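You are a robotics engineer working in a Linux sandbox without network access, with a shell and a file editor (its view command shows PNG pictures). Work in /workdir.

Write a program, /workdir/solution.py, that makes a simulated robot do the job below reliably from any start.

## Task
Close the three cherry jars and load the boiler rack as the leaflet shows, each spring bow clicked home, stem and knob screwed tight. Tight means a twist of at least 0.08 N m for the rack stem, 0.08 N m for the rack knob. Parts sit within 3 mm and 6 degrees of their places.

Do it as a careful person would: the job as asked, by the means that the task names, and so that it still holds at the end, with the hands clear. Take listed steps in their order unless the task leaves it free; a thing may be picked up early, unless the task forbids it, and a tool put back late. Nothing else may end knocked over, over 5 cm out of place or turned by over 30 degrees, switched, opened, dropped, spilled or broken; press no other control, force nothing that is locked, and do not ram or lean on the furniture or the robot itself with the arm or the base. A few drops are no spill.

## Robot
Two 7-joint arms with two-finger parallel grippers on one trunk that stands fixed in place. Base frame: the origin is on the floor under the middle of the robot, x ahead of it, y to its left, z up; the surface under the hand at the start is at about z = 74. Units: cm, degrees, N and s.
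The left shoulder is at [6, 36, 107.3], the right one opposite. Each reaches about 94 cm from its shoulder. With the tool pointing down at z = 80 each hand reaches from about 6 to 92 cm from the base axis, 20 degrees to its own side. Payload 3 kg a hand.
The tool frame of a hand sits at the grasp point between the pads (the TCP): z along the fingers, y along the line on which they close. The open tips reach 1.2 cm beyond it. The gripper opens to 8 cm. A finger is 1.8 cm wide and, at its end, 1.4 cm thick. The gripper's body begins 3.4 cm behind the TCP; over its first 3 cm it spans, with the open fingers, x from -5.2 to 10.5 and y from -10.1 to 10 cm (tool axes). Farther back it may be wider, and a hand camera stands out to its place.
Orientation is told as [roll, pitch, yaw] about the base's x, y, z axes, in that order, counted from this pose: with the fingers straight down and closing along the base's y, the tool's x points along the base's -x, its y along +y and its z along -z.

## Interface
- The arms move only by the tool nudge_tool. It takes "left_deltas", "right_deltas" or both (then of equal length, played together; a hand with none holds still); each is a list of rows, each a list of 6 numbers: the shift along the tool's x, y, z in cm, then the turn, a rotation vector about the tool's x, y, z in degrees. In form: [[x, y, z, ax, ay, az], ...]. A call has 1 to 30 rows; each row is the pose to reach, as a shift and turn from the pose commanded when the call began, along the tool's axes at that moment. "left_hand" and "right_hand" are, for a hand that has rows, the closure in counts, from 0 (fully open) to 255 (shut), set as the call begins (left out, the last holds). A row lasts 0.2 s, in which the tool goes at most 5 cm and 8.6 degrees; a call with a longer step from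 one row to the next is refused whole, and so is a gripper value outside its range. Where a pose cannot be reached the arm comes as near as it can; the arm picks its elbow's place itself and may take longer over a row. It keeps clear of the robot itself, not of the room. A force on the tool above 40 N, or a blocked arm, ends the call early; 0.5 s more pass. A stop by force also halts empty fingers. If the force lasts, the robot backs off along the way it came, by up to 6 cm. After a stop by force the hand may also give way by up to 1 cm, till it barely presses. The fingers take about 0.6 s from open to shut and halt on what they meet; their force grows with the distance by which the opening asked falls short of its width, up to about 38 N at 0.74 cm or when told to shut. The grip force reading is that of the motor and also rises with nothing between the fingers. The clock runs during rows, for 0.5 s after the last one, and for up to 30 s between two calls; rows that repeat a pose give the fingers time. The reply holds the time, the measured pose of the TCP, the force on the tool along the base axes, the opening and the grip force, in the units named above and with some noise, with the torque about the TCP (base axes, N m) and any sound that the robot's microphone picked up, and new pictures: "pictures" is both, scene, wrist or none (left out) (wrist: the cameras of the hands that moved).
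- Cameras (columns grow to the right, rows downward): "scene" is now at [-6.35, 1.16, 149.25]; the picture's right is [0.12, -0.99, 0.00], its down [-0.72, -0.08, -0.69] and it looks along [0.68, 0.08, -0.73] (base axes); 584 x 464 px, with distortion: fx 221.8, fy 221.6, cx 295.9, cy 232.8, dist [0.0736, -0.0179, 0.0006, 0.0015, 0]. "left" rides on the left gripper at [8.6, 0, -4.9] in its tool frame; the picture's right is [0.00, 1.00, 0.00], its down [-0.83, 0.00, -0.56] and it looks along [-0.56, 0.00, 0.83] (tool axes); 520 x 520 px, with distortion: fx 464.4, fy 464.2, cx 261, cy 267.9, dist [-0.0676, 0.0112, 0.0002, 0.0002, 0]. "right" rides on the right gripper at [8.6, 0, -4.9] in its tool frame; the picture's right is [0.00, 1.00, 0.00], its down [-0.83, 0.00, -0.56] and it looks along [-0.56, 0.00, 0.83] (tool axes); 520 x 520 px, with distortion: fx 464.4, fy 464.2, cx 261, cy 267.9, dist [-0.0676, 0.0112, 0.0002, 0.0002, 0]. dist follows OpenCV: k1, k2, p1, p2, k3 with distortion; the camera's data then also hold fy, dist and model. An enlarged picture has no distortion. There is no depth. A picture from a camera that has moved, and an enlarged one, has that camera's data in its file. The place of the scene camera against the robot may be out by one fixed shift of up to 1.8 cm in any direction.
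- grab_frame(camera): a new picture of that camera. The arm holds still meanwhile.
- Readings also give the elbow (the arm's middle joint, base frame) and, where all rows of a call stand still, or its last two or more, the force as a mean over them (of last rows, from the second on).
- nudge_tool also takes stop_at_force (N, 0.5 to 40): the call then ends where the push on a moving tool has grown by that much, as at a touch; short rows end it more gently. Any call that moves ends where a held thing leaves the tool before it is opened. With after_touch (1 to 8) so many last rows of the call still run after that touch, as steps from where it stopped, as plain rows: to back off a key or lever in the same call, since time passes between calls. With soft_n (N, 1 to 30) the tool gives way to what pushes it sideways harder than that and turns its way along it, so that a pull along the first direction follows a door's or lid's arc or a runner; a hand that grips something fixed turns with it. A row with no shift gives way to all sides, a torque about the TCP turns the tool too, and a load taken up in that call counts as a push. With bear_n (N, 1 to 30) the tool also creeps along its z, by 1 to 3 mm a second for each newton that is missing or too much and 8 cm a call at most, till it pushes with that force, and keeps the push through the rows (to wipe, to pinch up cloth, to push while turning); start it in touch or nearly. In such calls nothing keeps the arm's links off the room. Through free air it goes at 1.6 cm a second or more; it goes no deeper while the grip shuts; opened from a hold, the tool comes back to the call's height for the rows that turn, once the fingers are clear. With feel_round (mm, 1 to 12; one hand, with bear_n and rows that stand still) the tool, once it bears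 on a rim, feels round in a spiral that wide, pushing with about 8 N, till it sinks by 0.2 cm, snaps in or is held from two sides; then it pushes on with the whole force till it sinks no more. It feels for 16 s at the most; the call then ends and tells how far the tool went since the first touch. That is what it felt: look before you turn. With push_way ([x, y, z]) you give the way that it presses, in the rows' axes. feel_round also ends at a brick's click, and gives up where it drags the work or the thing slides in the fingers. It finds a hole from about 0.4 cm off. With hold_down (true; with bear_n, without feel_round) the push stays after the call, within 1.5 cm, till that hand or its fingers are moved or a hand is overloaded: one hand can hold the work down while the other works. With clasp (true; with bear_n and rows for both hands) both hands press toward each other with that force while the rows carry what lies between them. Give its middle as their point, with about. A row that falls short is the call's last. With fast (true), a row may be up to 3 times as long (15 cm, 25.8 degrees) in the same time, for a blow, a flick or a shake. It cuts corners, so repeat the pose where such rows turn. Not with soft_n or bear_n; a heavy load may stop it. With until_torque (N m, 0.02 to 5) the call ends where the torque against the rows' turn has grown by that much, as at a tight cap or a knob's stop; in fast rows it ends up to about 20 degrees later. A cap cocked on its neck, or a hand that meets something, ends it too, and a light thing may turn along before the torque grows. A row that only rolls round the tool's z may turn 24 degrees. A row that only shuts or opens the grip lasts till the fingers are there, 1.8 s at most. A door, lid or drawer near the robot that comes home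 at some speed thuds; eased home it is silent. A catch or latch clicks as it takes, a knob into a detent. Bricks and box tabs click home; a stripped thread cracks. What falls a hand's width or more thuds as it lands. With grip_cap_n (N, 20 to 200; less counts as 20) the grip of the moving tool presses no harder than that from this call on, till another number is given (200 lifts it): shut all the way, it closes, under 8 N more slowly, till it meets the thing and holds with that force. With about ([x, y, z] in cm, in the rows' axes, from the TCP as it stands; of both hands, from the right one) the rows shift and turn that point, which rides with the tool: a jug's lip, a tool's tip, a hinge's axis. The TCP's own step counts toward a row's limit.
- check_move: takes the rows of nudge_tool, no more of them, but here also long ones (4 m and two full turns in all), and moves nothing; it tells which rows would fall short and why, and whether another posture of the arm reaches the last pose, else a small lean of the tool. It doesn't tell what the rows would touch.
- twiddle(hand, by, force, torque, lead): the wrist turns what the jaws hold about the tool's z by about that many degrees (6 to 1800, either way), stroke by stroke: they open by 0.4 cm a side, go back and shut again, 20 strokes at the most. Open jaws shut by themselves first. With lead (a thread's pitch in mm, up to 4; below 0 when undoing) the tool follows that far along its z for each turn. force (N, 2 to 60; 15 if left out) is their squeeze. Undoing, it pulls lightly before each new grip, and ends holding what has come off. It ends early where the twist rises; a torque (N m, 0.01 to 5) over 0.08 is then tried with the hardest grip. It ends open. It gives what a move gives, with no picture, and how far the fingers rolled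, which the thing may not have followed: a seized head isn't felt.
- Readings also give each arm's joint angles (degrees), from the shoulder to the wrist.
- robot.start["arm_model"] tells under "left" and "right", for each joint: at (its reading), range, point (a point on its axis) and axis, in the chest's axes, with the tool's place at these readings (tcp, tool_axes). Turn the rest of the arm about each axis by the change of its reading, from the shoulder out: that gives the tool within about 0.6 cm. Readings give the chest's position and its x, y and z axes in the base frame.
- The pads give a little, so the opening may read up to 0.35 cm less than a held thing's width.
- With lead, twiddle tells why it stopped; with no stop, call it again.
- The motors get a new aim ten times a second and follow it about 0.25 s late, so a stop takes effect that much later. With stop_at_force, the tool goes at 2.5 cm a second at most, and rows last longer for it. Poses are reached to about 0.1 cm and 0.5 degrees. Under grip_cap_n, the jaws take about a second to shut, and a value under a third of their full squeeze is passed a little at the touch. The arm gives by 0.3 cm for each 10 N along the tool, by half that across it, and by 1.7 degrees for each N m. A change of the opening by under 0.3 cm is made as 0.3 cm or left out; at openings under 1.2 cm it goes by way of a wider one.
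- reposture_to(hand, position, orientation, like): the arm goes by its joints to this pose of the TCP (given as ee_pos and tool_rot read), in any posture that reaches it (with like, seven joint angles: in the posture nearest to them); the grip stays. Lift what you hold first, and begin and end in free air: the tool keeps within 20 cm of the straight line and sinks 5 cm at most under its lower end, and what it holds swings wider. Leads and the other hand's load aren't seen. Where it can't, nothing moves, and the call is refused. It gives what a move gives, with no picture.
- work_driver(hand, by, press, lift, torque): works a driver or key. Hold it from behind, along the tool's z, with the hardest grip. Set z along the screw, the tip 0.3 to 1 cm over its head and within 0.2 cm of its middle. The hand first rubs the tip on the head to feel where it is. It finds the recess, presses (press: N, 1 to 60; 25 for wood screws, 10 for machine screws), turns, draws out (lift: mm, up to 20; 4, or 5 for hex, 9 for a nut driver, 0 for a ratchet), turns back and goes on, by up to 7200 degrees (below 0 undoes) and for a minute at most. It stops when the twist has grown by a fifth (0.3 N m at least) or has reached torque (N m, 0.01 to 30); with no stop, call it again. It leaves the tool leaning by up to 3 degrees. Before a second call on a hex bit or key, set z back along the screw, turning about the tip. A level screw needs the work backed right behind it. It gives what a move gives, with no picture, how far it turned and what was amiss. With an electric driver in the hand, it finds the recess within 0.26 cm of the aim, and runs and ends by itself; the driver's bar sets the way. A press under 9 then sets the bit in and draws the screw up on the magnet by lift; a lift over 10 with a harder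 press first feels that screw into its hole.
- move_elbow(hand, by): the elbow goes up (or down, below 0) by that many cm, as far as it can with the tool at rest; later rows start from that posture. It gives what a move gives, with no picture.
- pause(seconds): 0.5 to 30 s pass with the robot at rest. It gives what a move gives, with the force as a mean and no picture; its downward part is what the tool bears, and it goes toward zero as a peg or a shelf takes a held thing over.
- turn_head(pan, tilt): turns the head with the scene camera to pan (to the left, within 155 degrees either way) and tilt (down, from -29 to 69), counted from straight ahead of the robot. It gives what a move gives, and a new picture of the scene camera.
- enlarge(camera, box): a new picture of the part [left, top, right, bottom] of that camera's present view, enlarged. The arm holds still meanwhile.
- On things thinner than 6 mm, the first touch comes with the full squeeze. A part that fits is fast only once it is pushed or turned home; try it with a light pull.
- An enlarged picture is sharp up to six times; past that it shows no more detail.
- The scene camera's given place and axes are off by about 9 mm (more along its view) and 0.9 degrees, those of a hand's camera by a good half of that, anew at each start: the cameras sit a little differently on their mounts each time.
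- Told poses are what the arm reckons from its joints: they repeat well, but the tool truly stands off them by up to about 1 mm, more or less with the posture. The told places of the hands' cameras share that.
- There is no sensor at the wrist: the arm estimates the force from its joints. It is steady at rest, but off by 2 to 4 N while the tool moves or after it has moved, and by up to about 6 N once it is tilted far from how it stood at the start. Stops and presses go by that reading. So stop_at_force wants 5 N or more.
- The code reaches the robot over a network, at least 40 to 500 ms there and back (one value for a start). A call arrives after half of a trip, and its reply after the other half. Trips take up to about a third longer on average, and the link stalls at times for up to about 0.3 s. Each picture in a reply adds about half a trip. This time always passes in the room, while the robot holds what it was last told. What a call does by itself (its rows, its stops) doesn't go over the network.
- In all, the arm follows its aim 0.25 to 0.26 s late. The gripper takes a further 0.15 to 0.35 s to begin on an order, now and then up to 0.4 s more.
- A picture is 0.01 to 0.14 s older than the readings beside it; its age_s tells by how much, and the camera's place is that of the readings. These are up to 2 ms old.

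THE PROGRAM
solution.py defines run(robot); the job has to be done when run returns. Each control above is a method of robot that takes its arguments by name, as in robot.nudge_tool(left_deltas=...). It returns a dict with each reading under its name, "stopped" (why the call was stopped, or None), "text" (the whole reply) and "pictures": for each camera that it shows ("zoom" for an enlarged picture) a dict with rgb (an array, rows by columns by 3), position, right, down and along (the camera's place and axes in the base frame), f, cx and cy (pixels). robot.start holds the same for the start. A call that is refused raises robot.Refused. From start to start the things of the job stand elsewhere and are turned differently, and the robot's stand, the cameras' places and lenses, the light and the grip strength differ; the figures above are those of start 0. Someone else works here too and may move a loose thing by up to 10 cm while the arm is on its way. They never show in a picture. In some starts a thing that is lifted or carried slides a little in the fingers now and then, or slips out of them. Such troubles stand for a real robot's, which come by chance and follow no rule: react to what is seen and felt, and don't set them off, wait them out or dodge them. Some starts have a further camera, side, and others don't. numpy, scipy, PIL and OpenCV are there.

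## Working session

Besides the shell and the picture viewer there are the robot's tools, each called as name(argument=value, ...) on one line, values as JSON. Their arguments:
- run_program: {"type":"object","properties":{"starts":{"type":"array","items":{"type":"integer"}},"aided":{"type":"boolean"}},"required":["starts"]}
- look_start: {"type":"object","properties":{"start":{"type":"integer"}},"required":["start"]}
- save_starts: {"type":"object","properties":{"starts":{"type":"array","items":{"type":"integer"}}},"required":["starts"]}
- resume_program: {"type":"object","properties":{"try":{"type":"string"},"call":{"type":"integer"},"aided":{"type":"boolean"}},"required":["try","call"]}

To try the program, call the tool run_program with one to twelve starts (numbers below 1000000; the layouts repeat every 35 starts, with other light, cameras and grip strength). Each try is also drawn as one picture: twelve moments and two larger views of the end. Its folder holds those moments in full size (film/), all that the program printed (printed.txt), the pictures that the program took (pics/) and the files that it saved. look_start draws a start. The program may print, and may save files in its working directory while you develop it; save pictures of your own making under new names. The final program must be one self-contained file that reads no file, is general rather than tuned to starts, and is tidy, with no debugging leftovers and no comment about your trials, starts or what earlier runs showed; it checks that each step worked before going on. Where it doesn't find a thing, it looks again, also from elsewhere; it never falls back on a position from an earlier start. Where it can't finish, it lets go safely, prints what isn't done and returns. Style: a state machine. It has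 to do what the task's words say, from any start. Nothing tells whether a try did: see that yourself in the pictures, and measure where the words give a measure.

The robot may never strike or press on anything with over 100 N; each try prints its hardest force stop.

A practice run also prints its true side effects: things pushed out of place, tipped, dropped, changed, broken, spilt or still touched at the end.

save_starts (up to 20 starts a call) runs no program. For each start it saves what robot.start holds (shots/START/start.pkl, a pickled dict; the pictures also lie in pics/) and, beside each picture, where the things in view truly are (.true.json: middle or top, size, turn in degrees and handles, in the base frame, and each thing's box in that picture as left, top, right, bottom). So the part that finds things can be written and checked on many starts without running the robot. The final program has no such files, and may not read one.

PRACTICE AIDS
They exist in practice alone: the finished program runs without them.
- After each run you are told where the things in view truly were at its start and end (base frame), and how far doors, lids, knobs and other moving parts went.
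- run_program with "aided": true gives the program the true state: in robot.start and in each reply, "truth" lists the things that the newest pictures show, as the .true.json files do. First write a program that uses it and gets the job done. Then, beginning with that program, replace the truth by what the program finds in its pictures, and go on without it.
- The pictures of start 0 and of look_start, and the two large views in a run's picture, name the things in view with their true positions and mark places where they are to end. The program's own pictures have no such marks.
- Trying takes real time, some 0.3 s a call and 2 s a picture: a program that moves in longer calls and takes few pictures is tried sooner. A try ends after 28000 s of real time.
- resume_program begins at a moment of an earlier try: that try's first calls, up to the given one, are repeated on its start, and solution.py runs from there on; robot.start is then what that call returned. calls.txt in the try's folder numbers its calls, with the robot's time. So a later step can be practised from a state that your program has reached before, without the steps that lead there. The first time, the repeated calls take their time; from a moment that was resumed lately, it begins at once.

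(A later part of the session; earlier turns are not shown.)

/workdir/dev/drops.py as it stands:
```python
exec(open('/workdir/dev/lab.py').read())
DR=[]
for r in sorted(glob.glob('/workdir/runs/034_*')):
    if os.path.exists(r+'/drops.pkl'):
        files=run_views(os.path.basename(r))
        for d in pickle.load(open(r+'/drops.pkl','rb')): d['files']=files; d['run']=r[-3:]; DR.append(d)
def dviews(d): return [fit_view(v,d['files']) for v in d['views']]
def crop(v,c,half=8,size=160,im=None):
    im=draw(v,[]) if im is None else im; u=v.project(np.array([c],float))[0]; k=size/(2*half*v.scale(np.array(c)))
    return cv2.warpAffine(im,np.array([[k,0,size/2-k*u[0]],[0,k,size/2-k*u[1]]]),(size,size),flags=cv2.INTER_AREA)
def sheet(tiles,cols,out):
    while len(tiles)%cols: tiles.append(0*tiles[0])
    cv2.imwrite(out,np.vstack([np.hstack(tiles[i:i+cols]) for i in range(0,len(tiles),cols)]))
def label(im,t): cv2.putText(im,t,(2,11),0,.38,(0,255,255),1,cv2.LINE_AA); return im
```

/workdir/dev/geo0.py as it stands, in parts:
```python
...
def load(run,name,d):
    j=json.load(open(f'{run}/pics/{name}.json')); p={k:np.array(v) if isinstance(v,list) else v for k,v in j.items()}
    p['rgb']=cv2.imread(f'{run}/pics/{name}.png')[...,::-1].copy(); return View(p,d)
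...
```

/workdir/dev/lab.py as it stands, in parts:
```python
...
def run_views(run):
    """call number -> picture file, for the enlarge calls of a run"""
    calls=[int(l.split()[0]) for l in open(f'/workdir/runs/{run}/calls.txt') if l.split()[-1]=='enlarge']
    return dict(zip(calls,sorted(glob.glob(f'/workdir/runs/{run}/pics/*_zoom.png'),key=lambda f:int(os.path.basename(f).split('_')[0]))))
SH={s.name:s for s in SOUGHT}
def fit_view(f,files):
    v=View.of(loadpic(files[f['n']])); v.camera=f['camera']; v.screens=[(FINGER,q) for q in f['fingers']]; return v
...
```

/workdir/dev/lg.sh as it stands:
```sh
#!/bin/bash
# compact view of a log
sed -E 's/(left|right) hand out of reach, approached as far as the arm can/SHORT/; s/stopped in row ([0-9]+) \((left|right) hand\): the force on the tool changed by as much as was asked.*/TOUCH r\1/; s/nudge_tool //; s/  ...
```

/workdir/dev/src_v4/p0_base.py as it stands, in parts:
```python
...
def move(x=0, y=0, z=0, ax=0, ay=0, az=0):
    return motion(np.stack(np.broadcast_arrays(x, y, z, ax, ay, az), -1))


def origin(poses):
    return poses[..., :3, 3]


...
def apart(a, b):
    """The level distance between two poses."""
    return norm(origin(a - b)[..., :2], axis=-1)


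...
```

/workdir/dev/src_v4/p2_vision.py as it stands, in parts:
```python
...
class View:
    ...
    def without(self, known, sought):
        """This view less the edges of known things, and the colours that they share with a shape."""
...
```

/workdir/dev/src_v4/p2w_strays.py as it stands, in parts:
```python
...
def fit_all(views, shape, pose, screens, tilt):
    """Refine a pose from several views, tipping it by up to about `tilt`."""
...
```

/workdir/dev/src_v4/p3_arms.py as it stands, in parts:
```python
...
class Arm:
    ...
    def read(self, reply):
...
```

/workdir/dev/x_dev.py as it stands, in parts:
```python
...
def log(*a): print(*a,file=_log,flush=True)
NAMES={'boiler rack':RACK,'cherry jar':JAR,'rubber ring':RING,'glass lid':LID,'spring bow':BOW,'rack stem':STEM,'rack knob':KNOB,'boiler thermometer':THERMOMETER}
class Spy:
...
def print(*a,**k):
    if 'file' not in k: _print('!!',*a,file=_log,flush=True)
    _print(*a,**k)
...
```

```bash
cd /workdir; for s in 140 149 152; do echo == $s; dev/lg.sh runs/035_start$s/log.txt | grep -E -A0 "DROP|STRAY|GAVE|!!|DETOUR" | cut -c1-170 | grep -v "on purpose"; done
```

```text
== 140
 PLAN bow at [74.04 -1.91 74.6] left cost=5.9 tilt=0 roll=-55 i=18 DETOUR
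--
 [87] STRAY bow spot=[36. -16.] r=20 m=.75 at=[35.81 -16.57 74.36] up=-.00 err=[.06 -.11 -.24] dyaw=.2 tilt=89.9/90 (18s)
 [95] STRAY bow spot=[36. -16.] r=6 m=.69 at=[35.77 -16.56 74.58] up=-.00 err=[.02 -.1 -.02] dyaw=.1 tilt=89.9/90 (7s)
--
 DROP jar u=.31 from [46.51 11.45 82.04]
--
 [118] STRAY jar spot=[51. 7.] r=20 m=.38 at=[45.86 11.52 76.73] up=.01 err=[.02 -.04 .06] tilt=89.6/87 (19s)
 [126] STRAY jar spot=[42. 14.] r=6 m=.38 at=[45.78 11.47 76.35] up=.08 err=[-.03 -.06 -.02] tilt=85.4/87 (7s)
--
 DROP lid u=.80 from [54.41 2.3 87.38]
--
 [303] STRAY lid spot=[54. 5.] r=20 m=.11 at=[6.35 -12.93 78.75] up=.16 err=[4.84 11.18 1.84] tilt=8.8/0 (18s)
 [310] STRAY lid spot=[62. 14.] r=20 m=.25 at=[82.11 2.8 77.11] up=-.00 err=[26.93 18.78 -.89] tilt=89.8/116 (15s)
 [318] STRAY lid spot=[82. 21.] r=6 m=.24 at=[81.94 2.45 79.23] up=-.34 err=[27.9 18.61 1.02] tilt=69.9/116 (6s)
 [326] STRAY lid spot=[40. 14.] r=20 m=.18 at=[54.53 2.38 78.34] up=-.44 err=[-.13 -.06 .07] tilt=63.9/116 (10s)
 [333] STRAY lid spot=[54. 2.] r=6 m=.23 at=[54.52 2.34 78.31] up=-.43 err=[-.14 -.09 .05] tilt=64.3/116 (8s)
 [343] STRAY lid spot=[62. -14.] r=20 m=.11 at=[48.58 -15.03 76.67] up=-.97 err=[-7.66 9.08 -.91] tilt=13.4/0 (15s)
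--
 [351] STRAY lid spot=[40. -14.] r=20 m=.16 at=[48.41 -14.87 76.71] up=-.99 err=[-7.63 9.2 -.89] tilt=5.9/0 (10s)
 [359] STRAY lid spot=[48. -15.] r=6 m=.13 at=[48.56 -14.9 76.44] up=-1.00 err=[-7.57 9.2 -1.16] tilt=2.5/0 (6s)
 [368] STRAY lid spot=[84. 14.] r=20 m=.25 at=[83.66 .82 79.8] up=-.59 err=[29.5 -1.3 1.44] tilt=53.9/116 (14s)
 [377] STRAY lid spot=[84. 1.] r=6 m=.23 at=[83.83 .77 79.02] up=-.60 err=[29.71 -1.07 .66] tilt=53.3/116 (6s)
 [387] STRAY lid spot=[84. -14.] r=20 m=.23 at=[84.01 .34 79.41] up=-.57 err=[29.89 -1.45 1.07] tilt=55.5/116 (11s)
--
 [397] STRAY lid spot=[85. 0.] r=6 m=.23 at=[83.74 .73 79.22] up=-.67 err=[29.58 -1.1 .82] tilt=47.8/116 (5s)
 [404] STRAY lid spot=[62. 42.] r=20 m=.13 at=[62.59 34.49 76.31] up=.07 err=[8.59 32.6 -1.65] tilt=86.0/116 (8s)
 [411] STRAY lid spot=[40. 42.] r=20 m=.10 at=[21.08 45.36 74.66] up=.94 err=[-33.73 43.48 -2.78] tilt=2.3/116 (8s)
 [420] STRAY lid spot=[62. -42.] r=20 m=.12 at=[47.31 -31.89 76.93] up=-.93 err=[-8.27 .82 -.63] tilt=21.4/0 (10s)
 [430] STRAY lid spot=[84. 42.] r=20 m=.18 at=[87.65 33.48 92.81] up=.32 err=[32.79 31.07 15.01] tilt=71.2/116 (10s)
 [438] STRAY lid spot=[87. 33.] r=6 m=.15 at=[87.62 27.21 91.88] up=.62 err=[33.49 25.35 14.25] tilt=52.0/116 (6s)
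 [448] STRAY lid spot=[40. -42.] r=20 m=.18 at=[46.81 -31.91 76.38] up=-.96 err=[-8.42 .72 -1.2] tilt=17.1/0 (10s)
 [456] STRAY lid spot=[47. -32.] r=6 m=.15 at=[47.11 -31.75 76.22] up=-.99 err=[-8.35 .83 -1.37] tilt=5.8/0 (5s)
 [463] STRAY lid spot=[84. -42.] r=20 m=.17 at=[101.24 -34.88 81.08] up=-.71 err=[45.42 -2.27 3.65] tilt=44.4/0 (8s)
 [469] STRAY lid spot=[101. -35.] r=6 m=.20 at=[10.73 -34.66 8.12] up=.76 err=[45.72 -2.06 3.58] tilt=4.2/0 (4s)
--
!! No hand can get a lid to its place.
--
 GAVE UP lid [([54.6, 1.9, 78.0], 116), ([56.1, -24.1, 77.0], 0), ([55.4, -32.6, 77.0], 0)]
--
 DROP lid u=.97 from [62.74 5.72 87.13]
--
 [496] STRAY lid spot=[63. 6.] r=20 m=.18 at=[62.82 6.24 83.65] up=.89 err=[-.11 .1 .79] tilt=26.5/0 (13s)
 [503] STRAY lid spot=[63. 7.] r=6 m=.18 at=[62.69 6.52 83.97] up=.91 err=[-.03 -.06 1.12] tilt=24.3/0 (8s)
 [510] STRAY lid spot=[62. 14.] r=20 m=.23 at=[81.81 2.79 77.44] up=.10 err=[18.34 14.21 -5.9] tilt=84.5/0 (14s)
--
 [519] STRAY lid spot=[81. 21.] r=6 m=.24 at=[81.91 2.45 79.23] up=-.34 err=[19.57 14.11 -4.37] tilt=7.3/0 (4s)
 [528] STRAY lid spot=[62. -14.] r=20 m=.12 at=[48.61 -14.86 76.86] up=-.96 err=[-6.15 -16.78 -1.72] tilt=15.6/116 (14s)
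 [536] STRAY lid spot=[84. 14.] r=20 m=.24 at=[83.7 .84 79.73] up=-.58 err=[21.25 -5.77 -4.02] tilt=54.8/0 (10s)
--
 [546] STRAY lid spot=[84. 1.] r=6 m=.23 at=[83.48 1.11 79.6] up=-.63 err=[2.97 -5.53 -4.18] tilt=5.7/0 (3s)
 [554] STRAY lid spot=[40. 14.] r=20 m=.10 at=[49.37 13.56 75.9] up=.68 err=[-4.8 11.58 -1.7] tilt=47.1/116 (9s)
 [564] STRAY lid spot=[84. -14.] r=20 m=.24 at=[83.98 .35 79.41] up=-.58 err=[21.56 -5.94 -4.34] tilt=54.5/0 (10s)
 [573] STRAY lid spot=[84. 0.] r=6 m=.22 at=[83.8 .72 79.09] up=-.60 err=[21.37 -5.6 -4.66] tilt=53.2/0 (4s)
--
 [582] STRAY lid spot=[40. -14.] r=20 m=.14 at=[48.4 -14.99 76.42] up=-1.00 err=[-6.18 -16.91 -2.18] tilt=2.8/116 (9s)
 [589] STRAY lid spot=[62. 42.] r=20 m=.14 at=[62.6 34.26 76.4] up=.07 err=[.3 27.87 -6.96] tilt=86.2/0 (7s)
 [597] STRAY lid spot=[84. 42.] r=20 m=.18 at=[87.77 33.56 93.22] up=.31 err=[24.6 26.65 1.01] tilt=72.1/0 (9s)
 [605] STRAY lid spot=[87. 33.] r=6 m=.19 at=[89.36 28.31 93.75] up=.02 err=[25.87 21.97 1.36] tilt=88.9/0 (4s)
--
 [614] STRAY lid spot=[40. 42.] r=20 m=.09 at=[2.98 45.21 74.49] up=.94 err=[-33.82 43.29 -2.94] tilt=19.7/116 (5s)
 [623] STRAY lid spot=[62. -42.] r=20 m=.13 at=[47.2 -32.05 77.] up=-.93 err=[-8.35 .72 -.55] tilt=22.3/0 (7s)
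 [629] STRAY lid spot=[84. -42.] r=20 m=.16 at=[101.89 -35.98 8.41] up=-.70 err=[46.06 -3.38 2.99] tilt=45.8/0 (7s)
 [635] STRAY lid spot=[101. -36.] r=6 m=.21 at=[99.46 -33.98 81.15] up=.76 err=[44.45 -1.38 4.6] tilt=4.2/0 (3s)
 [643] STRAY lid spot=[40. -42.] r=20 m=.19 at=[46.9 -32.09 76.53] up=-.98 err=[-8.47 .64 -1.05] tilt=12.6/0 (9s)
 [651] STRAY lid spot=[47. -32.] r=6 m=.16 at=[47.02 -31.8 76.38] up=-.99 err=[-8.3 .81 -1.22] tilt=7.4/0 (5s)
--
!! No hand can get a lid to its place.
--
 GAVE UP lid [([54.6, 1.9, 78.0], 116), ([62.9, 6.4, 83.4], 0), ([55.4, -32.6, 77.0], 0)]
--
!! insert: the lid didn't go home
--
!! insert: the lid didn't go home
--
 [705] STRAY lid spot=[36. 4.] r=20 m=.72 at=[35.82 3.9 73.97] up=1.00 err=[-.08 -.1 -.03] tilt=.0/0 (10s)
--
 [713] STRAY lid spot=[36. 4.] r=6 m=.69 at=[35.83 3.98 73.98] up=1.00 err=[-.07 -.02 -.02] tilt=.1/0 (3s)
--
!! No hand can get a lid to its place.
--
 GAVE UP lid [([54.6, 1.9, 78.0], 116), ([63.0, 6.5, 83.4], 0), ([35.9, 4.0, 74.6], 0)]
--
!! insert: the lid didn't go home
--
!! insert: the lid didn't go home
--
 [768] STRAY lid spot=[36. 4.] r=20 m=.67 at=[35.86 3.93 74.91] up=-1.00 err=[-.04 -.07 -.29] tilt=.2/0 (14s)
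 [775] STRAY lid spot=[36. 4.] r=6 m=.67 at=[35.85 4.03 75.03] up=-1.00 err=[-.05 .03 -.17] tilt=.2/0 (5s)
--
!! No hand can get a lid to its place.
--
 GAVE UP lid [([54.6, 1.9, 78.0], 116), ([63.0, 6.5, 83.4], 0), ([35.9, 4.0, 74.6], 0)]
--
!! CRASH 2186, in let_go
== 149
 PLAN bow at [78.85 -2.26 74.6] right cost=5.7 tilt=0 roll=36 i=54 DETOUR
--
 [83] STRAY bow spot=[36. 16.] r=20 m=.76 at=[35.72 15.56 74.56] up=-.00 err=[-.02 -.08 -.04] dyaw=.1 tilt=9.0/90 (15s)
 [94] STRAY bow spot=[36. 16.] r=6 m=.61 at=[35.67 15.58 74.6] up=.00 err=[-.07 -.06 0.] dyaw=.3 tilt=89.9/90 (7s)
--
 DROP lid u=1.06 from [55.22 7.46 87.27]
--
 [246] STRAY lid spot=[55. 7.] r=20 m=.18 at=[55.35 7.45 83.7] up=.95 err=[0. -.15 .87] tilt=17.6/0 (13s)
 [253] STRAY lid spot=[55. 7.] r=6 m=.21 at=[55.32 7.5 83.58] up=.94 err=[-.02 -.15 .74] tilt=2.6/0 (9s)
 [265] STRAY lid spot=[62. 14.] r=20 m=.19 at=[55.17 7.59 83.46] up=.91 err=[.22 .08 .6] tilt=24.6/0 (16s)
 [272] STRAY lid spot=[55. 8.] r=6 m=.17 at=[55.01 7.49 84.11] up=.98 err=[-.15 .1 1.3] tilt=11.3/0 (9s)
 [279] STRAY lid spot=[40. 14.] r=20 m=.18 at=[54.66 7.71 84.02] up=.84 err=[-.58 .54 1.12] tilt=33.3/0 (16s)
 [286] STRAY lid spot=[55. 8.] r=6 m=.18 at=[55.2 7.57 83.14] up=.96 err=[.01 -.1 .32] tilt=16.3/0 (9s)
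 [295] STRAY lid spot=[62. -14.] r=20 m=.18 at=[73.1 -13.51 74.84] up=1.00 err=[-.66 8.38 -1.56] tilt=5.7/0 (16s)
 [303] STRAY lid spot=[73. -14.] r=6 m=.18 at=[73.03 -13.48 76.53] up=-1.00 err=[-.64 8.42 -1.07] tilt=2.7/0 (9s)
 [310] STRAY lid spot=[40. -14.] r=20 m=.14 at=[55.83 -1.78 76.56] up=.19 err=[.04 -18.28 -6.73] tilt=79.2/0 (10s)
--
 [319] STRAY lid spot=[84. 14.] r=20 m=.24 at=[97.9 12.52 78.19] up=-.79 err=[24.57 34.45 .72] tilt=37.7/0 (11s)
 [325] STRAY lid spot=[98. 13.] r=6 m=.24 at=[97.92 13.15 77.17] up=-.12 err=[23.62 34.99 .1] tilt=83.2/0 (6s)
 [332] STRAY lid spot=[62. 42.] r=20 m=.09 at=[53.04 23.41 74.91] up=1.00 err=[-2.19 15.96 -7.89] tilt=5.5/0 (8s)
--
 [343] STRAY lid spot=[84. -14.] r=20 m=.23 at=[98.81 -6.7 79.35] up=-.59 err=[25.53 14.95 2.] tilt=53.7/0 (12s)
 [351] STRAY lid spot=[99. -7.] r=6 m=.23 at=[99.73 -8.12 79.27] up=-.67 err=[26.4 14.02 1.87] tilt=48.0/0 (6s)
 [360] STRAY lid spot=[40. 42.] r=20 m=.14 at=[3.26 25.55 74.28] up=1.00 err=[-24.94 18.05 -8.52] tilt=.1/0 (11s)
 [368] STRAY lid spot=[84. 42.] r=20 m=.12 at=[87.67 38.82 94.2] up=-.80 err=[32.12 31.3 1.32] tilt=36.6/0 (13s)
 [377] STRAY lid spot=[62. -42.] r=20 m=.17 at=[65.8 -31.2 76.58] up=-.99 err=[-8.47 -.76 -1.01] tilt=5.8/0 (10s)
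 [385] STRAY lid spot=[66. -31.] r=6 m=.14 at=[66.04 -31.01 76.57] up=-.99 err=[-8.27 -.55 -1.02] tilt=6.1/0 (4s)
 [393] STRAY lid spot=[40. -42.] r=20 m=.12 at=[24.96 -39.33 75.93] up=-.97 err=[-49.23 -8.83 -1.65] tilt=13.9/0 (7s)
 [400] STRAY lid spot=[84. -42.] r=20 m=.11 at=[66.73 -31.61 76.55] up=.71 err=[-7.19 -1.38 -.03] tilt=44.7/0 (10s)
--
 DROP lid u=.37 from [72.58 -11.91 85.25]
--
--
 [469] STRAY lid spot=[70. -2.] r=20 m=.36 at=[72.16 -11.36 76.87] up=-.85 err=[-.05 -.19 -.44] tilt=31.7/23 (14s)
 [479] STRAY lid spot=[72. -11.] r=6 m=.52 at=[72.44 -11.63 76.17] up=.92 err=[-.12 -.1 -.08] tilt=23.2/23 (7s)
--
 DROP stem u=.85 from [63.16 7.6 89.96]
--
--
 [641] STRAY stem spot=[61. 6.] r=20 m=.37 at=[58.57 3.95 77.04] up=-.18 err=[.12 -.16 .08] tilt=79.8/100 (9s)
 [649] STRAY stem spot=[55. -1.] r=6 m=.34 at=[58.54 3.98 77.04] up=-.18 err=[.08 -.13 .06] tilt=79.6/100 (4s)
--
 DROP thermometer u=.33 from [8.99 28.33 87.02]
--
--
 [742] STRAY thermometer spot=[74. 22.] r=20 m=.64 at=[79.62 21.72 74.7] up=.01 err=[-.03 -.02 .04] tilt=89.7/89 (10s)
 [750] STRAY thermometer spot=[76. 13.] r=6 m=.67 at=[79.59 21.67 74.59] up=.01 err=[-.05 -.07 -.02] tilt=89.4/89 (6s)
--
!! The jars are closed and the rack is loaded.
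== 152
 [94] STRAY bow spot=[78. -15.] r=20 m=.37 at=[78.15 -14.78 77.75] up=1.00 err=[-.06 .01 .12] dyaw=.2 tilt=.4/0 (14s)
 [104] STRAY bow spot=[78. -15.] r=6 m=.37 at=[78.11 -14.74 77.7] up=1.00 err=[-.11 .06 .07] dyaw=-.1 tilt=1.4/0 (5s)
--
 PLAN bow at [89.15 -18.37 74.6] right cost=7.9 tilt=18 roll=128 i=72 DETOUR
--
 [135] STRAY bow spot=[40. -8.] r=20 m=.77 at=[39.7 -8.31 74.58] up=-.00 err=[-.03 -.06 -.02] dyaw=-.6 tilt=9.0/90 (21s)
 [143] STRAY bow spot=[40. -8.] r=6 m=.83 at=[39.72 -8.31 74.59] up=-.00 err=[-.02 -.05 -.01] dyaw=-.6 tilt=89.9/90 (9s)
--
 DROP jar u=1.02 from [74.44 -2.67 8.59]
--
 [189] STRAY jar spot=[74. -3.] r=20 m=.78 at=[74.52 -2.82 75.19] up=1.00 err=[-.04 -.07 -.01] tilt=1.1/0 (19s)
 [197] STRAY jar spot=[74. -3.] r=6 m=.64 at=[73.4 -2.76 75.27] up=.99 err=[-.46 -.02 .02] tilt=9.0/0 (9s)
--
 DROP jar u=.42 from [78.09 16.68 85.07]
--
--
 [246] STRAY jar spot=[75. 12.] r=20 m=.51 at=[76.26 13.92 73.99] up=1.00 err=[-.02 .02 -.01] tilt=.3/0 (22s)
 [254] STRAY jar spot=[76. 14.] r=6 m=.57 at=[76.27 13.93 73.98] up=1.00 err=[-.02 .04 -.02] tilt=.2/0 (7s)
--
 DROP ring u=.47 from [62.96 -12.97 84.11]
--
--
 [301] STRAY ring spot=[64. -3.] r=20 m=1.19 at=[63.44 -11.14 73.95] up=1.00 err=[-.04 -.01 -.05] dyaw=.1 tilt=.1/0 (16s)
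 [311] STRAY ring spot=[63. -11.] r=6 m=1.24 at=[63.44 -11.13 74.03] up=1.00 err=[-.03 0. .03] dyaw=-.1 tilt=.3/0 (5s)
--
 DROP ring u=.96 from [69.86 3.63 86.99]
--
 [363] STRAY ring spot=[69. 6.] r=20 m=.66 at=[69.36 5.54 83.02] up=.99 err=[.02 -.07 -.05] dyaw=-.3 tilt=7.7/9 (13s)
 [371] STRAY ring spot=[69. 6.] r=6 m=.85 at=[69.33 5.58 83.04] up=.99 err=[-.01 -.03 -.03] dyaw=-.5 tilt=9.6/9 (8s)
--
!! grasp: stopped in row 1 (right hand): the force on the tool passed its limit at 40 N (the readings are from after the stop); the commanded pose is now the measured one
--
 DROP stem u=.48 from [72.37 13.33 89.95]
--
 [615] STRAY stem spot=[71. 7.] r=20 m=.50 at=[72.38 9.77 75.26] up=.17 err=[-.7 .08 .15] tilt=8.3/79 (11s)
 [622] STRAY stem spot=[74. 16.] r=6 m=.48 at=[73.43 9.64 74.96] up=.19 err=[.24 -.06 0.] tilt=79.1/79 (6s)
--
 PLAN stem at [73.43 9.64 74.96] left cost=7.2 tilt=11 roll=-29 i=0 DETOUR
--
 [650] STRAY stem spot=[48. -8.] r=20 m=.64 at=[48.28 -14.74 75.17] up=-.00 err=[.46 -.04 .33] tilt=89.7/91 (8s)
 [657] STRAY stem spot=[48. -8.] r=6 m=.61 at=[48.25 -14.75 75.16] up=-.01 err=[.44 -.05 .29] tilt=89.5/91 (5s)
--
 DROP knob u=.43 from [72.3 16.37 86.55]
--
--
 [719] STRAY knob spot=[71. 8.] r=20 m=.98 at=[72.24 13.1 74.01] up=1.00 err=[-.05 -0. .01] tilt=.3/0 (15s)
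 [726] STRAY knob spot=[72. 13.] r=6 m=.91 at=[72.24 13.14 74.04] up=1.00 err=[-.05 .02 .04] tilt=.5/0 (5s)
--
!! The jars are closed and the rack is loaded.
```

```bash
cd /workdir; s=143; dev/lg.sh runs/035_start$s/log.txt | awk '/DROP/{f=1} f' | grep -E "DROP|STRAY.*r=6|GAVE|!!|PLAN|TOUCH" | head -32 | cut -c1-150; for s in 146 155; do echo == $s; dev/lg.sh runs/035_start$s/log.txt | grep -E "DROP|STRAY.*r=6 m=.[3-9]|STRAY.*r=6 m=1|GAVE|!!|DETOUR" | cut -c1-130 | grep -v "on purpose" | uniq; done
```

```text
 DROP jar u=.90 from [62.09 12.77 91.13]
!! carry: dropped on purpose
 [190] STRAY jar spot=[60. 3.] r=6 m=.34 at=[55.18 2.51 76.9] up=-.00 err=[.08 -.04 -0.] tilt=89.9/91 (8s)
 PLAN jar at [46.06 37.13 74.] left cost=1.8 tilt=12 roll=44 i=0 
 [206] left p=[54.49, 18.72, 81.1] F=[1.2, -.8, .0] w=5.3 TOUCH r15
 PLAN jar at [55.18 2.51 76.9] right cost=11.4 tilt=0 roll=80 i=21 DETOUR
!! grasp: the fingers missed the jar
 [241] STRAY jar spot=[60. 3.] r=6 m=.34 at=[55.11 2.6 76.9] up=-.00 err=[.11 -.08 -.01] tilt=89.9/91 (8s)
 PLAN jar at [55.11 2.6 76.9] left cost=13.4 tilt=30 roll=52 i=26 DETOUR
!! grasp: the fingers missed the jar
 [268] STRAY jar spot=[60. 2.] r=6 m=.32 at=[54.88 2.75 76.9] up=-.00 err=[.07 -.04 -.01] tilt=89.8/92 (7s)
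 PLAN jar at [54.88 2.75 76.9] right cost=26.9 tilt=0 roll=76 i=21 DETOUR
!! grasp: the fingers missed the jar
 [299] STRAY jar spot=[60. 2.] r=6 m=.31 at=[54.84 2.82 76.93] up=-.00 err=[.13 -.01 -.07] tilt=9.0/92 (6s)
 PLAN jar at [54.84 2.82 76.93] left cost=35.1 tilt=30 roll=50 i=26 DETOUR
!! grasp: the fingers missed the jar
 [330] STRAY jar spot=[59. 2.] r=6 m=.32 at=[54.56 2.83 76.96] up=-.00 err=[.04 -.08 -.05] tilt=89.9/92 (9s)
 PLAN jar at [54.56 2.83 76.96] right cost=44.7 tilt=0 roll=74 i=21 DETOUR
!! grasp: the fingers missed the jar
 [360] STRAY jar spot=[59. 2.] r=6 m=.30 at=[54.51 2.88 77.02] up=-.00 err=[.08 .01 -0.] tilt=89.8/92 (7s)
 [379] STRAY jar spot=[60. 3.] r=6 m=.34 at=[54.49 2.85 76.93] up=.00 err=[.06 -.03 -.07] tilt=9.0/92 (6s)
 PLAN jar at [54.49 2.85 76.93] right cost=49.4 tilt=0 roll=73 i=21 DETOUR
!! grasp: the fingers missed the jar
 [409] STRAY jar spot=[59. 2.] r=6 m=.29 at=[54.42 2.9 76.99] up=-.00 err=[.09 -.01 -.02] tilt=89.8/92 (7s)
 [427] STRAY jar spot=[59. 2.] r=6 m=.32 at=[54.39 2.87 76.97] up=-.00 err=[.05 -.08 -.03] tilt=89.9/92 (8s)
 PLAN jar at [54.39 2.87 76.97] left cost=58.8 tilt=30 roll=34 i=28 DETOUR
 [434] left p=[59.92, 2.01, 79.06] F=[2.0, 1.9, 1.2] w=7.97 TOUCH r11
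!! grasp: the fingers ran into something short of the jar
 [454] STRAY jar spot=[59. 2.] r=6 m=.33 at=[54.39 2.87 76.96] up=-.00 err=[.05 -.06 -.06] tilt=89.8/92 (6s)
 PLAN jar at [54.39 2.87 76.96] right cost=7.9 tilt=0 roll=72 i=21 DETOUR
 [463] right p=[59.89, 2.25, 78.74] F=[2.7, -1.3, -1.0] w=8.0 TOUCH r12
!! grasp: the fingers ran into something short of the jar
== 146
 DROP ring u=1.05 from [48.63 25.04 87.16]
 [192] STRAY ring spot=[48. 25.] r=6 m=.91 at=[48.7 25.07 82.67] up=1.00 err=[.12 -.11 .06] dyaw=.3 tilt=1.1/0 (8s)
 DROP lid u=.23 from [66.49 -11.65 82.79]
 [244] STRAY lid spot=[66. -8.] r=6 m=.35 at=[65.59 -7.73 78.64] up=-1.00 err=[-0. -.01 -.16] tilt=2.6/0 (6s)
 DROP lid u=.89 from [51.45 22.55 87.29]
!! locate: the lid isn't where it was
 GAVE UP lid [([53.4, 21.9, 78.0], 152), ([53.2, 16.4, 83.4], 0), ([64.9, -8.5, 76.6], 18)]
!! locate: the lid isn't where it was
 GAVE UP lid [([53.4, 21.9, 78.0], 152), ([53.2, 16.4, 83.4], 0), ([64.9, -8.5, 76.6], 18)]
 DROP bow u=.40 from [69.5 -9.27 86.6]
 [809] STRAY bow spot=[66. 0.] r=6 m=.62 at=[66.15 .05 75.75] up=.01 err=[-.03 .05 -.06] dyaw=-.1 tilt=89.7/90 (4s)
 PLAN bow at [51.03 2.26 74.6] left cost=5.6 tilt=0 roll=67 i=81 DETOUR
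 [857] STRAY bow spot=[36. -16.] r=6 m=.82 at=[35.73 -15.71 74.57] up=-.00 err=[-.02 .02 -.03] dyaw=.2 tilt=9.0/90 (9s)
 PLAN bow at [66.15 .05 75.75] left cost=7.3 tilt=1 roll=17 i=54 DETOUR
 [940] STRAY bow spot=[36. -16.] r=6 m=.87 at=[35.65 -16.04 74.57] up=-.00 err=[-.02 .05 -.03] dyaw=-.5 tilt=89.9/90 (11s)
 DROP stem u=.08 from [76.41 36.04 87.29]
 [1015] STRAY stem spot=[71. 32.] r=6 m=.51 at=[75.36 36.18 77.43] up=-.20 err=[.31 -.3 .1] tilt=78.4/101 (9s)
!! insert: the stem didn't go home
 [1092] STRAY stem spot=[16. 5.] r=6 m=.30 at=[15.52 .92 74.26] up=-.01 err=[-2.58 7.92 -6.9] tilt=89.5/0 (8s)
!! No hand can get a stem to its place.
 GAVE UP stem [([36.1, .1, 81.1], 0)]
 DROP thermometer u=.18 from [76.09 47.98 87.04]
 [1126] STRAY thermometer spot=[57. 37.] r=6 m=.56 at=[53.71 46.07 74.71] up=.01 err=[.06 -.03 .06] tilt=89.6/89 (9s)
 PLAN thermometer at [53.71 46.07 74.71] left cost=7.4 tilt=30 roll=13 i=35 DETOUR
 [1165] STRAY thermometer spot=[36. -16.] r=6 m=.61 at=[29.09 -22.66 74.67] up=.01 err=[.01 .02 .03] tilt=89.6/89 (6s)
!! The jars are closed and the rack is loaded.
== 155
 PLAN bow at [42.37 -28.82 74.6] left cost=5.5 tilt=0 roll=57 i=27 DETOUR
 [95] STRAY bow spot=[36. -16.] r=6 m=.79 at=[35.73 -15.57 74.54] up=.00 err=[-0. .09 -.06] dyaw=-.1 tilt=89.9/90 (6s)
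 PLAN bow at [83.17 -28.91 74.6] right cost=5.4 tilt=0 roll=22 i=54 DETOUR
 [135] STRAY bow spot=[48. 24.] r=6 m=.90 at=[47.95 24.38 74.54] up=-.00 err=[-.06 -.05 -.06] dyaw=-.4 tilt=89.9/90 (8s)
 DROP jar u=.33 from [74.25 14.76 84.96]
 [213] STRAY jar spot=[74. 14.] r=6 m=.65 at=[74.14 14.23 73.94] up=1.00 err=[-.06 -.07 -.06] tilt=.1/0 (5s)
 DROP ring u=.57 from [6.88 -5.16 85.97]
 [290] STRAY ring spot=[61. -6.] r=6 m=1.02 at=[6.91 -5.28 75.19] up=1.00 err=[.03 .02 -0.] dyaw=-.1 tilt=.6/0 (7s)
!! No hand can get a ring to its place.
 GAVE UP ring [([55.5, 1.4, 82.7], 0), ([6.9, -5.8, 75.3], 0), ([65.9, 3.3, 82.7], 0)]
 DROP lid u=1.00 from [65.42 3.49 87.26]
!! grasp: the fingers ran into something short of the ring
 [558] STRAY ring spot=[61. -6.] r=6 m=1.05 at=[6.91 -5.29 75.2] up=1.00 err=[.02 .01 0.] dyaw=-.2 tilt=.4/0 (5s)
!! No hand can get a ring to its place.
 GAVE UP ring [([55.5, 1.4, 82.7], 0), ([6.9, -5.8, 75.3], 0), ([65.9, 3.3, 82.7], 0)]
!! locate: the lid isn't where it was
!! grasp: the fingers ran into something short of the ring
 [803] STRAY ring spot=[61. -6.] r=6 m=1.05 at=[6.91 -5.29 75.18] up=1.00 err=[.02 .01 -.02] dyaw=-.2 tilt=.2/0 (7s)
!! No hand can get a ring to its place.
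 GAVE UP ring [([55.5, 1.4, 82.7], 0), ([6.9, -5.8, 75.3], 0), ([65.9, 3.3, 82.7], 0)]
!! No hand can get a lid to its place.
 GAVE UP lid [([59.2, 1.8, 83.4], 0), ([65.4, 3.5, 83.4], 0), ([55.9, 1.7, 83.4], 0)]
 DROP bow u=.59 from [58.02 2.47 93.46]
!! No hand can get a bow to its place.
 GAVE UP bow [([62.5, -.8, 77.3], 180), ([48.0, 23.5, 74.6], 90), ([56.0, 1.8, 83.3], 0)]
 DROP knob u=.41 from [64.01 21.11 89.35]
 [1147] STRAY knob spot=[71. 14.] r=6 m=.91 at=[73.24 13.85 74.83] up=.43 err=[-.04 -.11 -.08] tilt=64.8/65 (9s)
 PLAN knob at [73.24 13.85 74.83] left cost=6.9 tilt=25 roll=54 i=0 DETOUR
 [1184] STRAY knob spot=[37. -16.] r=6 m=.89 at=[38.52 -17.11 75.71] up=.08 err=[.03 .06 -.01] tilt=85.1/86 (9s)
 DROP thermometer u=.35 from [65.39 27.67 81.58]
 [1260] STRAY thermometer spot=[86. 23.] r=6 m=.61 at=[83.54 31.73 74.58] up=.01 err=[-.08 -.14 -.06] tilt=89.5/89 (9s)
 PLAN thermometer at [83.54 31.73 74.58] left cost=6.1 tilt=0 roll=-25 i=55 DETOUR
 [1302] STRAY thermometer spot=[37. -16.] r=6 m=.64 at=[43.34 -22.31 74.77] up=-.00 err=[-.01 .04 .06] tilt=89.9/89 (9s)
!! The jars are closed and the rack is loaded.
```

```bash
cd /workdir; cat > /tmp/w.py <<'EOF'
import pickle,sys
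C=pickle.load(open(f'/workdir/runs/{sys.argv[1]}/calls.pkl','rb'))['calls']; a,b=int(sys.argv[2]),int(sys.argv[3]); h=sys.argv[4]
for n,k,s,r in C:
    if a<=n<=b: print(n,k[:5],s,r[h+'_ee_pos'],r[h+'_tool_rot'],'F',r[h+'_ft_force'],'w',r[h+'_width'],r[h+'_finger_force'])
EOF
cp /tmp/w.py dev/w.py; python3 dev/w.py 035_start143 218 226 right; echo; dev/lg.sh runs/035_start152/log.txt | awk '/^ \[371\]/{f=1} f' | head -22 | cut -c1-190;  echo; dev/lg.sh runs/035_start146/log.txt | awk '/^ \[1015\]/{f=1} f' | head -48 | grep -v "choose\|recover"| cut -c1-150
```

```text
218 nudge grasp [60.69, 2.52, 82.24] [-0.2, 0.0, 160.1] F [1.1, 0.7, -0.8] w 8.0 0.0
219 nudge grasp [60.7, 2.59, 76.89] [-0.2, 0.0, 160.1] F [-0.6, 0.8, 0.2] w 8.0 0.1
220 nudge grasp [60.67, 2.64, 76.89] [0.0, 0.2, 160.0] F [-1.1, 2.8, 0.1] w 6.21 32.4
221 nudge recover [60.67, 2.6, 76.87] [0.0, 0.2, 160.0] F [-1.3, 0.1, 0.1] w 7.72 0.1
222 nudge recover [60.65, 2.59, 83.81] [0.0, 0.2, 160.0] F [0.3, 0.6, -3.0] w 7.72 0.0
223 nudge review [57.96, -12.57, 101.58] [0.2, 15.0, 165.1] F [0.9, 1.4, -1.1] w 7.72 0.1
225 nudge review [61.57, 13.53, 103.91] [0.2, 14.6, 179.8] F [0.2, 0.0, -1.1] w 7.72 0.0

 [371] STRAY ring spot=[69. 6.] r=6 m=.85 at=[69.33 5.58 83.04] up=.99 err=[-.01 -.03 -.03] dyaw=-.5 tilt=9.6/9 (8s)
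[371] t=1049.2 choose
 PLAN ring at [69.33 5.58 83.04] right cost=3.8 tilt=10 roll=10 i=0 
[371] t=1049.2 locate
 [375] ring ok sup=.83/.83 sh=1.00 mv[-.03 .02 -.06] err=[-.05 -.01 -.09] dyaw=-.4 tilt=9.6/9
 [377] ring ok sup=.79/.78 sh=1.00 mv[-.04 0. .01] err=[-.09 -.01 -.08] dyaw=-.2 tilt=9.6/9
[377] t=1075.1 grasp
[382] t=1085.0 carry
 [384] held ring ok sup=.75/.75 sh=.97 mv[.05 -.03 .02] err=[-.05 -.02 -.1] dyaw=-.7 tilt=.3/0
 [384] rack ok sup=.63/.63 sh=.25 mv[-.05 .02 -0.] err=[-.07 .04 .05] dyaw=-.2 tilt=.0/0
 [384] jar ok sup=.63/.63 sh=.80 mv[-.01 -.01 -0.] err=[-.05 .02 -0.] tilt=.0/0
 [387] held ring ok sup=.75/.75 sh=.95 mv[-0. -0. 0.] err=[-.06 -.03 -.04] dyaw=-.2 tilt=.3/0
 [387] rack ok sup=.65/.65 sh=.19 mv[-0. -.02 -0.] err=[-.07 .02 .05] dyaw=-.2 tilt=.0/0
 [387] jar ok sup=.59/.59 sh=.83 mv[-0. -0. -0.] err=[-.05 -0. -0.] tilt=.0/0
[388] t=1094.7 insert
[389] t=1097.2 release
[391] t=110.4 check
 [393] rack ok sup=.69/.69 sh=.22 mv[-0. .03 -0.] err=[-.07 .05 .05] dyaw=-.2 tilt=.0/0
 [393] ring ok sup=.84/.84 sh=1.00 mv[-.01 .05 -.04] err=[-.07 -.02 -.04] dyaw=-.3 tilt=.4/0
[393] t=1101.6 choose
 PLAN ring at [63.43 -11.17 74.03] right cost=7.2 tilt=0 roll=130 i=0 
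[393] t=1101.6 locate

 [1015] STRAY stem spot=[71. 32.] r=6 m=.51 at=[75.36 36.18 77.43] up=-.20 err=[.31 -.3 .1] tilt=78.4/101 (9s)
 PLAN stem at [75.36 36.18 77.43] left cost=1.5 tilt=12 roll=-67 i=2 handover
[1015] t=2767.2 locate
 [1018] stem ok sup=.73/.37W sh=1.00 mv[-.48 .52 -.04] err=[.09 -.05 .06] tilt=78.4/101
 [1020] stem ok sup=.71/.71 sh=1.00 mv[-.01 .01 -.03] err=[.09 -.04 .03] tilt=78.4/101
[1020] t=2788.8 grasp
[1025] t=280.1 hand_over
 [1030] held stem ok sup=.78/.79 sh=.83 mv[.12 -.09 -.02] err=[.06 -.06 -.01] tilt=44.7/45
 [1032] held stem ok sup=.55/.52 sh=.79 mv[.01 .01 .01] err=[.05 -.07 -.01] tilt=44.9/45
[1037] t=2826.0 carry
 [1038] elbow left off [-6.42 -1.27 3.58] roll -21 -> [-1.4 -2.9 1.4] -5 moved [-.02 .01 .05 0. .1 0.]
 [1044] held stem ok sup=.81/.82 sh=.70 mv[-.17 .26 0.] err=[.02 -.04 .02] tilt=1.2/1
 [1044] rack ok sup=.66/.66 sh=.50 mv[-.05 .05 0.] err=[.03 -.01 .05] dyaw=-.3 tilt=.0/0
 [1047] held stem ok sup=.72/.72 sh=.68 mv[-.01 -0. -0.] err=[.04 -.09 .01] tilt=.2/1
 [1047] rack ok sup=.65/.65 sh=.49 mv[.01 -.01 0.] err=[.04 -.02 .05] dyaw=-.3 tilt=.0/0
[1048] t=286.9 insert
 [1049] right p=[53.44, 22.09, 89.43] F=[-4.0, -.2, 3.0] w=1.43 TOUCH r5
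 [1050] right p=[53.42, 22.11, 89.43] F=[-2.2, .2, 2.6] w=1.43 TOUCH r4
!! insert: the stem didn't go home
[1051] t=2866.2 carry
 [1053] held stem ok sup=.80/.80 sh=.67 mv[-.01 -0. -.01] err=[.05 .01 -.02] tilt=.4/1
 [1053] rack ok sup=.64/.64 sh=.53 mv[-.02 .02 0.] err=[.02 -0. .05] dyaw=-.3 tilt=.0/0
 [1056] held stem ok sup=.67/.67 sh=.67 mv[-0. -.01 -.01] err=[-.01 -.02 -.04] tilt=.5/1
 [1056] rack ok sup=.67/.67 sh=.49 mv[.01 -.03 0.] err=[.04 -.03 .05] dyaw=-.3 tilt=.0/0
[1057] t=2879.3 insert
 [1058] right p=[53.44, 22.14, 89.44] F=[-2.3, -1.0, 2.7] w=1.43 TOUCH r6
 [1059] right p=[53.39, 22.04, 89.44] F=[-2.6, -1.7, 2.9] w=1.43 TOUCH r3
!! insert: the stem didn't go home
[1060] t=2884.7 carry
 [1063] held stem ok sup=.85/.85 sh=.67 mv[.01 0. -.02] err=[.05 -.04 -.02] tilt=.1/0
 [1067] held stem ok sup=.85/.86 sh=.68 mv[-0. 0. -.01] err=[-.03 -.02 -.07] tilt=.5/1
 [1070] held stem ok sup=.85/.85 sh=.68 mv[-.01 -0. -.01] err=[-.02 -.08 -.03] tilt=.2/0
[1071] t=2906.0 insert
 [1072] right p=[36.12, .18, 85.7] F=[-2.6, -.6, 3.7] w=1.43 TOUCH r7
[1072] t=2908.1 release
[1074] t=2911.8 review
 [1077] rack ok sup=.67 sh=.68 mv[.01 .01 -0.] err=[.04 -.02 .05] dyaw=.0 tilt=.0/0
[1077] t=2916.8 seek
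 [1084] STRAY stem spot=[36. 0.] r=20 m=.27 at=[15.87 -1.76 74.96] up=-.00 err=[-2.22 5.24 -6.17] tilt=89.8/0 (12s)
 [1092] STRAY stem spot=[16. 5.] r=6 m=.30 at=[15.52 .92 74.26] up=-.01 err=[-2.58 7.92 -6.9] tilt=89.5/0 (8s)
!! No hand can get a stem to its place.
```

```bash
cd /workdir; dev/lg.sh runs/035_start152/log.txt | awk '/^\[393\].*locate/{f=1} f' | head -26 | grep -v "choose\|recover\| rack \| jar " | cut -c1-170; python3 dev/w.py 035_start152 398 408 right
```

```text
[393] t=1101.6 locate
 [395] ring ok sup=.81/.81 sh=1.00 mv[-.03 .06 -.05] err=[-.07 .03 -.03] dyaw=-.1 tilt=.3/0
 [397] ring ok sup=.82/.81 sh=1.00 mv[-0. .02 .01] err=[-.07 .05 -.02] dyaw=-.4 tilt=.3/0
[397] t=111.9 grasp
 [401] right p=[59.52, -12.37, 75.23] F=[-.8, .1, .4] w=1.09 stopped in row 1 (right hand): the force on the tool passed its limit at 40 N (the reading 
!! grasp: stopped in row 1 (right hand): the force on the tool passed its limit at 40 N (the readings are from after the stop); the commanded pose is now the measured one
 PLAN ring at [63.4 -11.09 73.98] right cost=7.1 tilt=0 roll=130 i=0 
[403] t=1121.2 locate
 [405] ring ok sup=.81/.82 sh=1.00 mv[-.02 .15 -.01] err=[-.09 -.01 -.03] dyaw=-.4 tilt=.3/0
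 [407] ring ok sup=.83/.83 sh=1.00 mv[.04 .01 -0.] err=[-.05 0. -.03] dyaw=-.2 tilt=.3/0
[407] t=1125.0 grasp
 [410] right p=[59.57, -12.38, 75.27] F=[-.2, -1.4, 1.6] w=2.99 TOUCH r7
[412] t=1134.5 carry
 [414] held ring ok sup=.74/.78 sh=.96 mv[.02 .03 -.31] err=[-.05 .07 -.05] dyaw=-.3 tilt=1.1/1
 [417] held ring ok sup=.79/.79 sh=.95 mv[-0. -0. -0.] err=[-.11 .05 -.09] dyaw=-.3 tilt=.4/1
[418] t=1144.2 insert
[419] t=1146.6 release
[421] t=1149.7 check
 [423] ring ok sup=.85/.84 sh=1.00 mv[-.08 -.05 -.04] err=[-.03 .06 -.04] dyaw=-.3 tilt=.4/0
398 nudge grasp [59.47, -12.46, 76.69] [-0.2, 0.5, -161.2] F [0.1, -0.5, 1.0] w 2.98 0.2
399 nudge grasp [59.47, -12.38, 76.71] [-0.2, 0.5, -161.2] F [0.0, -0.5, 0.4] w 2.98 0.1
400 nudge grasp [59.47, -12.39, 75.22] [0.0, 0.0, -161.2] F [-2.1, -0.8, 6.4] w 2.98 0.1
401 nudge grasp [59.52, -12.37, 75.23] [0.0, 0.0, -161.4] F [-0.8, 0.1, 0.4] w 1.09 35.1
402 nudge recover [59.57, -12.38, 75.22] [0.0, 0.0, -161.4] F [-0.5, -0.7, 0.6] w 2.59 0.2
403 nudge recover [59.58, -12.43, 82.19] [0.0, 0.1, -161.4] F [-0.2, 0.1, -2.1] w 2.59 0.1
404 nudge locate [59.59, -12.44, 81.79] [0.0, 0.1, -161.4] F [-0.6, 0.2, -0.6] w 2.59 0.1
406 nudge locate [59.51, -12.38, 76.73] [-0.2, 0.5, -159.7] F [0.5, 0.2, 1.6] w 2.59 0.0
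408 nudge grasp [59.52, -12.4, 76.74] [-0.2, 0.5, -159.7] F [0.5, 0.2, 1.5] w 2.99 0.0
```

```bash
cd /workdir; cat > dev/strays2.py <<'EOF'
"""stray scans of closed-loop runs: scans(run) -> records; load(rec) -> args of find_stray"""
exec(open('/workdir/dev/drops.py').read())
def scans(run):
    F=[f for f in pickle.load(open(f'/workdir/runs/{run}/fits.pkl','rb')) if 'stray' in f]; files=run_views(run)
    for f in F: f['files']=files; f['n']=f['views'][-1]['n']
    return {f['n']:f for f in F}
def load(f): return [fit_view(v,f['files']) for v in f['views']],SH[f['stray']],[(SH[n],p) for n,p in f['known']],f['spot'],f['reach'],f['seats'],f['homes']
EOF
cat > /tmp/v2.py <<'EOF'
exec(open('/workdir/dev/strays2.py').read())
T=[]
for run,n,c,h in (('035_start146',1084,(30,0,78),22),('035_start155',290,(61,-5,76),10),('035_start140',503,(62.9,6.4,83),6),('035_start149',253,(55,7.7,83),6)):
    V=load(scans(run)[n])[0]
    for v in V: T.append(label(crop(v,c,h,200),f'{run[-3:]} {n}'))
sheet(T,6,'/tmp/a.png')
EOF
python3 /tmp/v2.py
```

```text
(no output)
```

View /tmp/a.png

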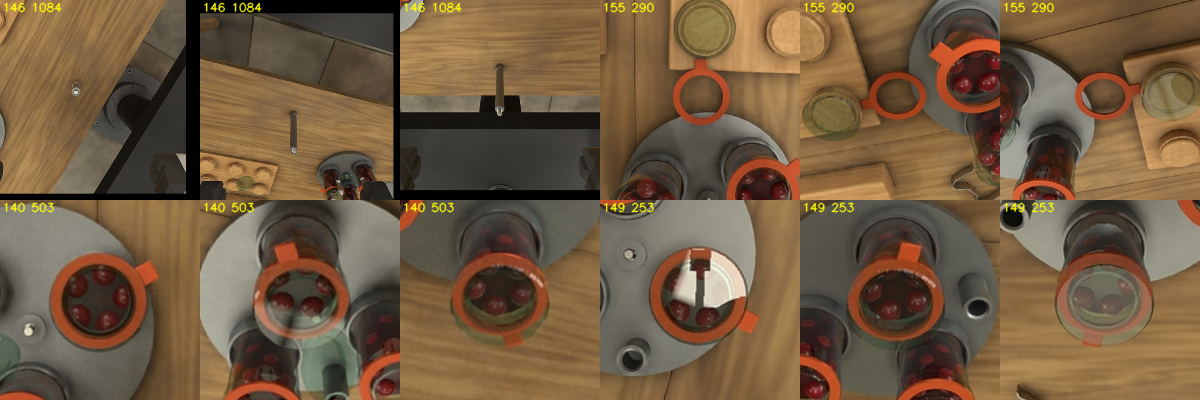

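```bash
cd /workdir; cat > /tmp/t1.py <<'EOF'
exec(open('/workdir/dev/strays2.py').read())
for run in ('035_start140','035_start149','035_start155','035_start146'):
    out=[]
    for n,f in scans(run).items():
        if f['stray']!='lid' or not f['seats']: continue
        V,sh,known,spot,reach,seats,homes=load(f); bare=[v.without(known,sh) for v in V]
        T=[t for t in f['truth'] if t['name']=='glass lid']
        for s in seats:
            if apart(s,move(*spot))>10: continue
            on=any(norm(np.subtract(t['centre'],origin(s)+[0,0,.6]))<.4 for t in T)
            g=fit_all(bare,sh,s,known,0); h=fit_all(V,sh,s,known,0)
            out.append(f"{'POS' if on else 'neg'} r{reach} {g.support:.2f},{g.colour:.2f}/{h.support:.2f}")
    print(run,'; '.join(sorted(out)[:24]).replace('0.','.'))
EOF
OMP_NUM_THREADS=1 python3 /tmp/t1.py 2>&1 | tail
```

```text
035_start140 POS r20 .16,.03/.73; POS r20 .17,.02/.67; POS r6 .17,.01/.70; neg r20 .05,.00/.61; neg r20 .05,.01/.58; neg r20 .05,.04/.55; neg r20 .05,.05/.54; neg r20 .06,.00/.55; neg r20 .06,.04/.51; neg r6 .04,.03/.50; neg r6 .06,.03/.53
035_start149 POS r20 .12,.03/.75; POS r20 .17,.01/.64; POS r6 .15,.00/.64; POS r6 .15,.00/.67; POS r6 .17,.00/.72; neg r20 .05,.03/.59; neg r20 .06,.02/.57; neg r20 .08,.00/.53
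035_start155 POS r20 .13,.07/.75; POS r20 .19,.07/.70; POS r6 .12,.01/.76; POS r6 .14,.01/.76; POS r6 .15,.01/.77; POS r6 .16,.01/.74; POS r6 .18,.02/.73; POS r6 .20,.02/.71; neg r20 .06,.00/.58; neg r20 .09,.00/.54
035_start146 neg r20 .11,.00/.62; neg r20 .12,.01/.63; neg r6 .13,.00/.58
```

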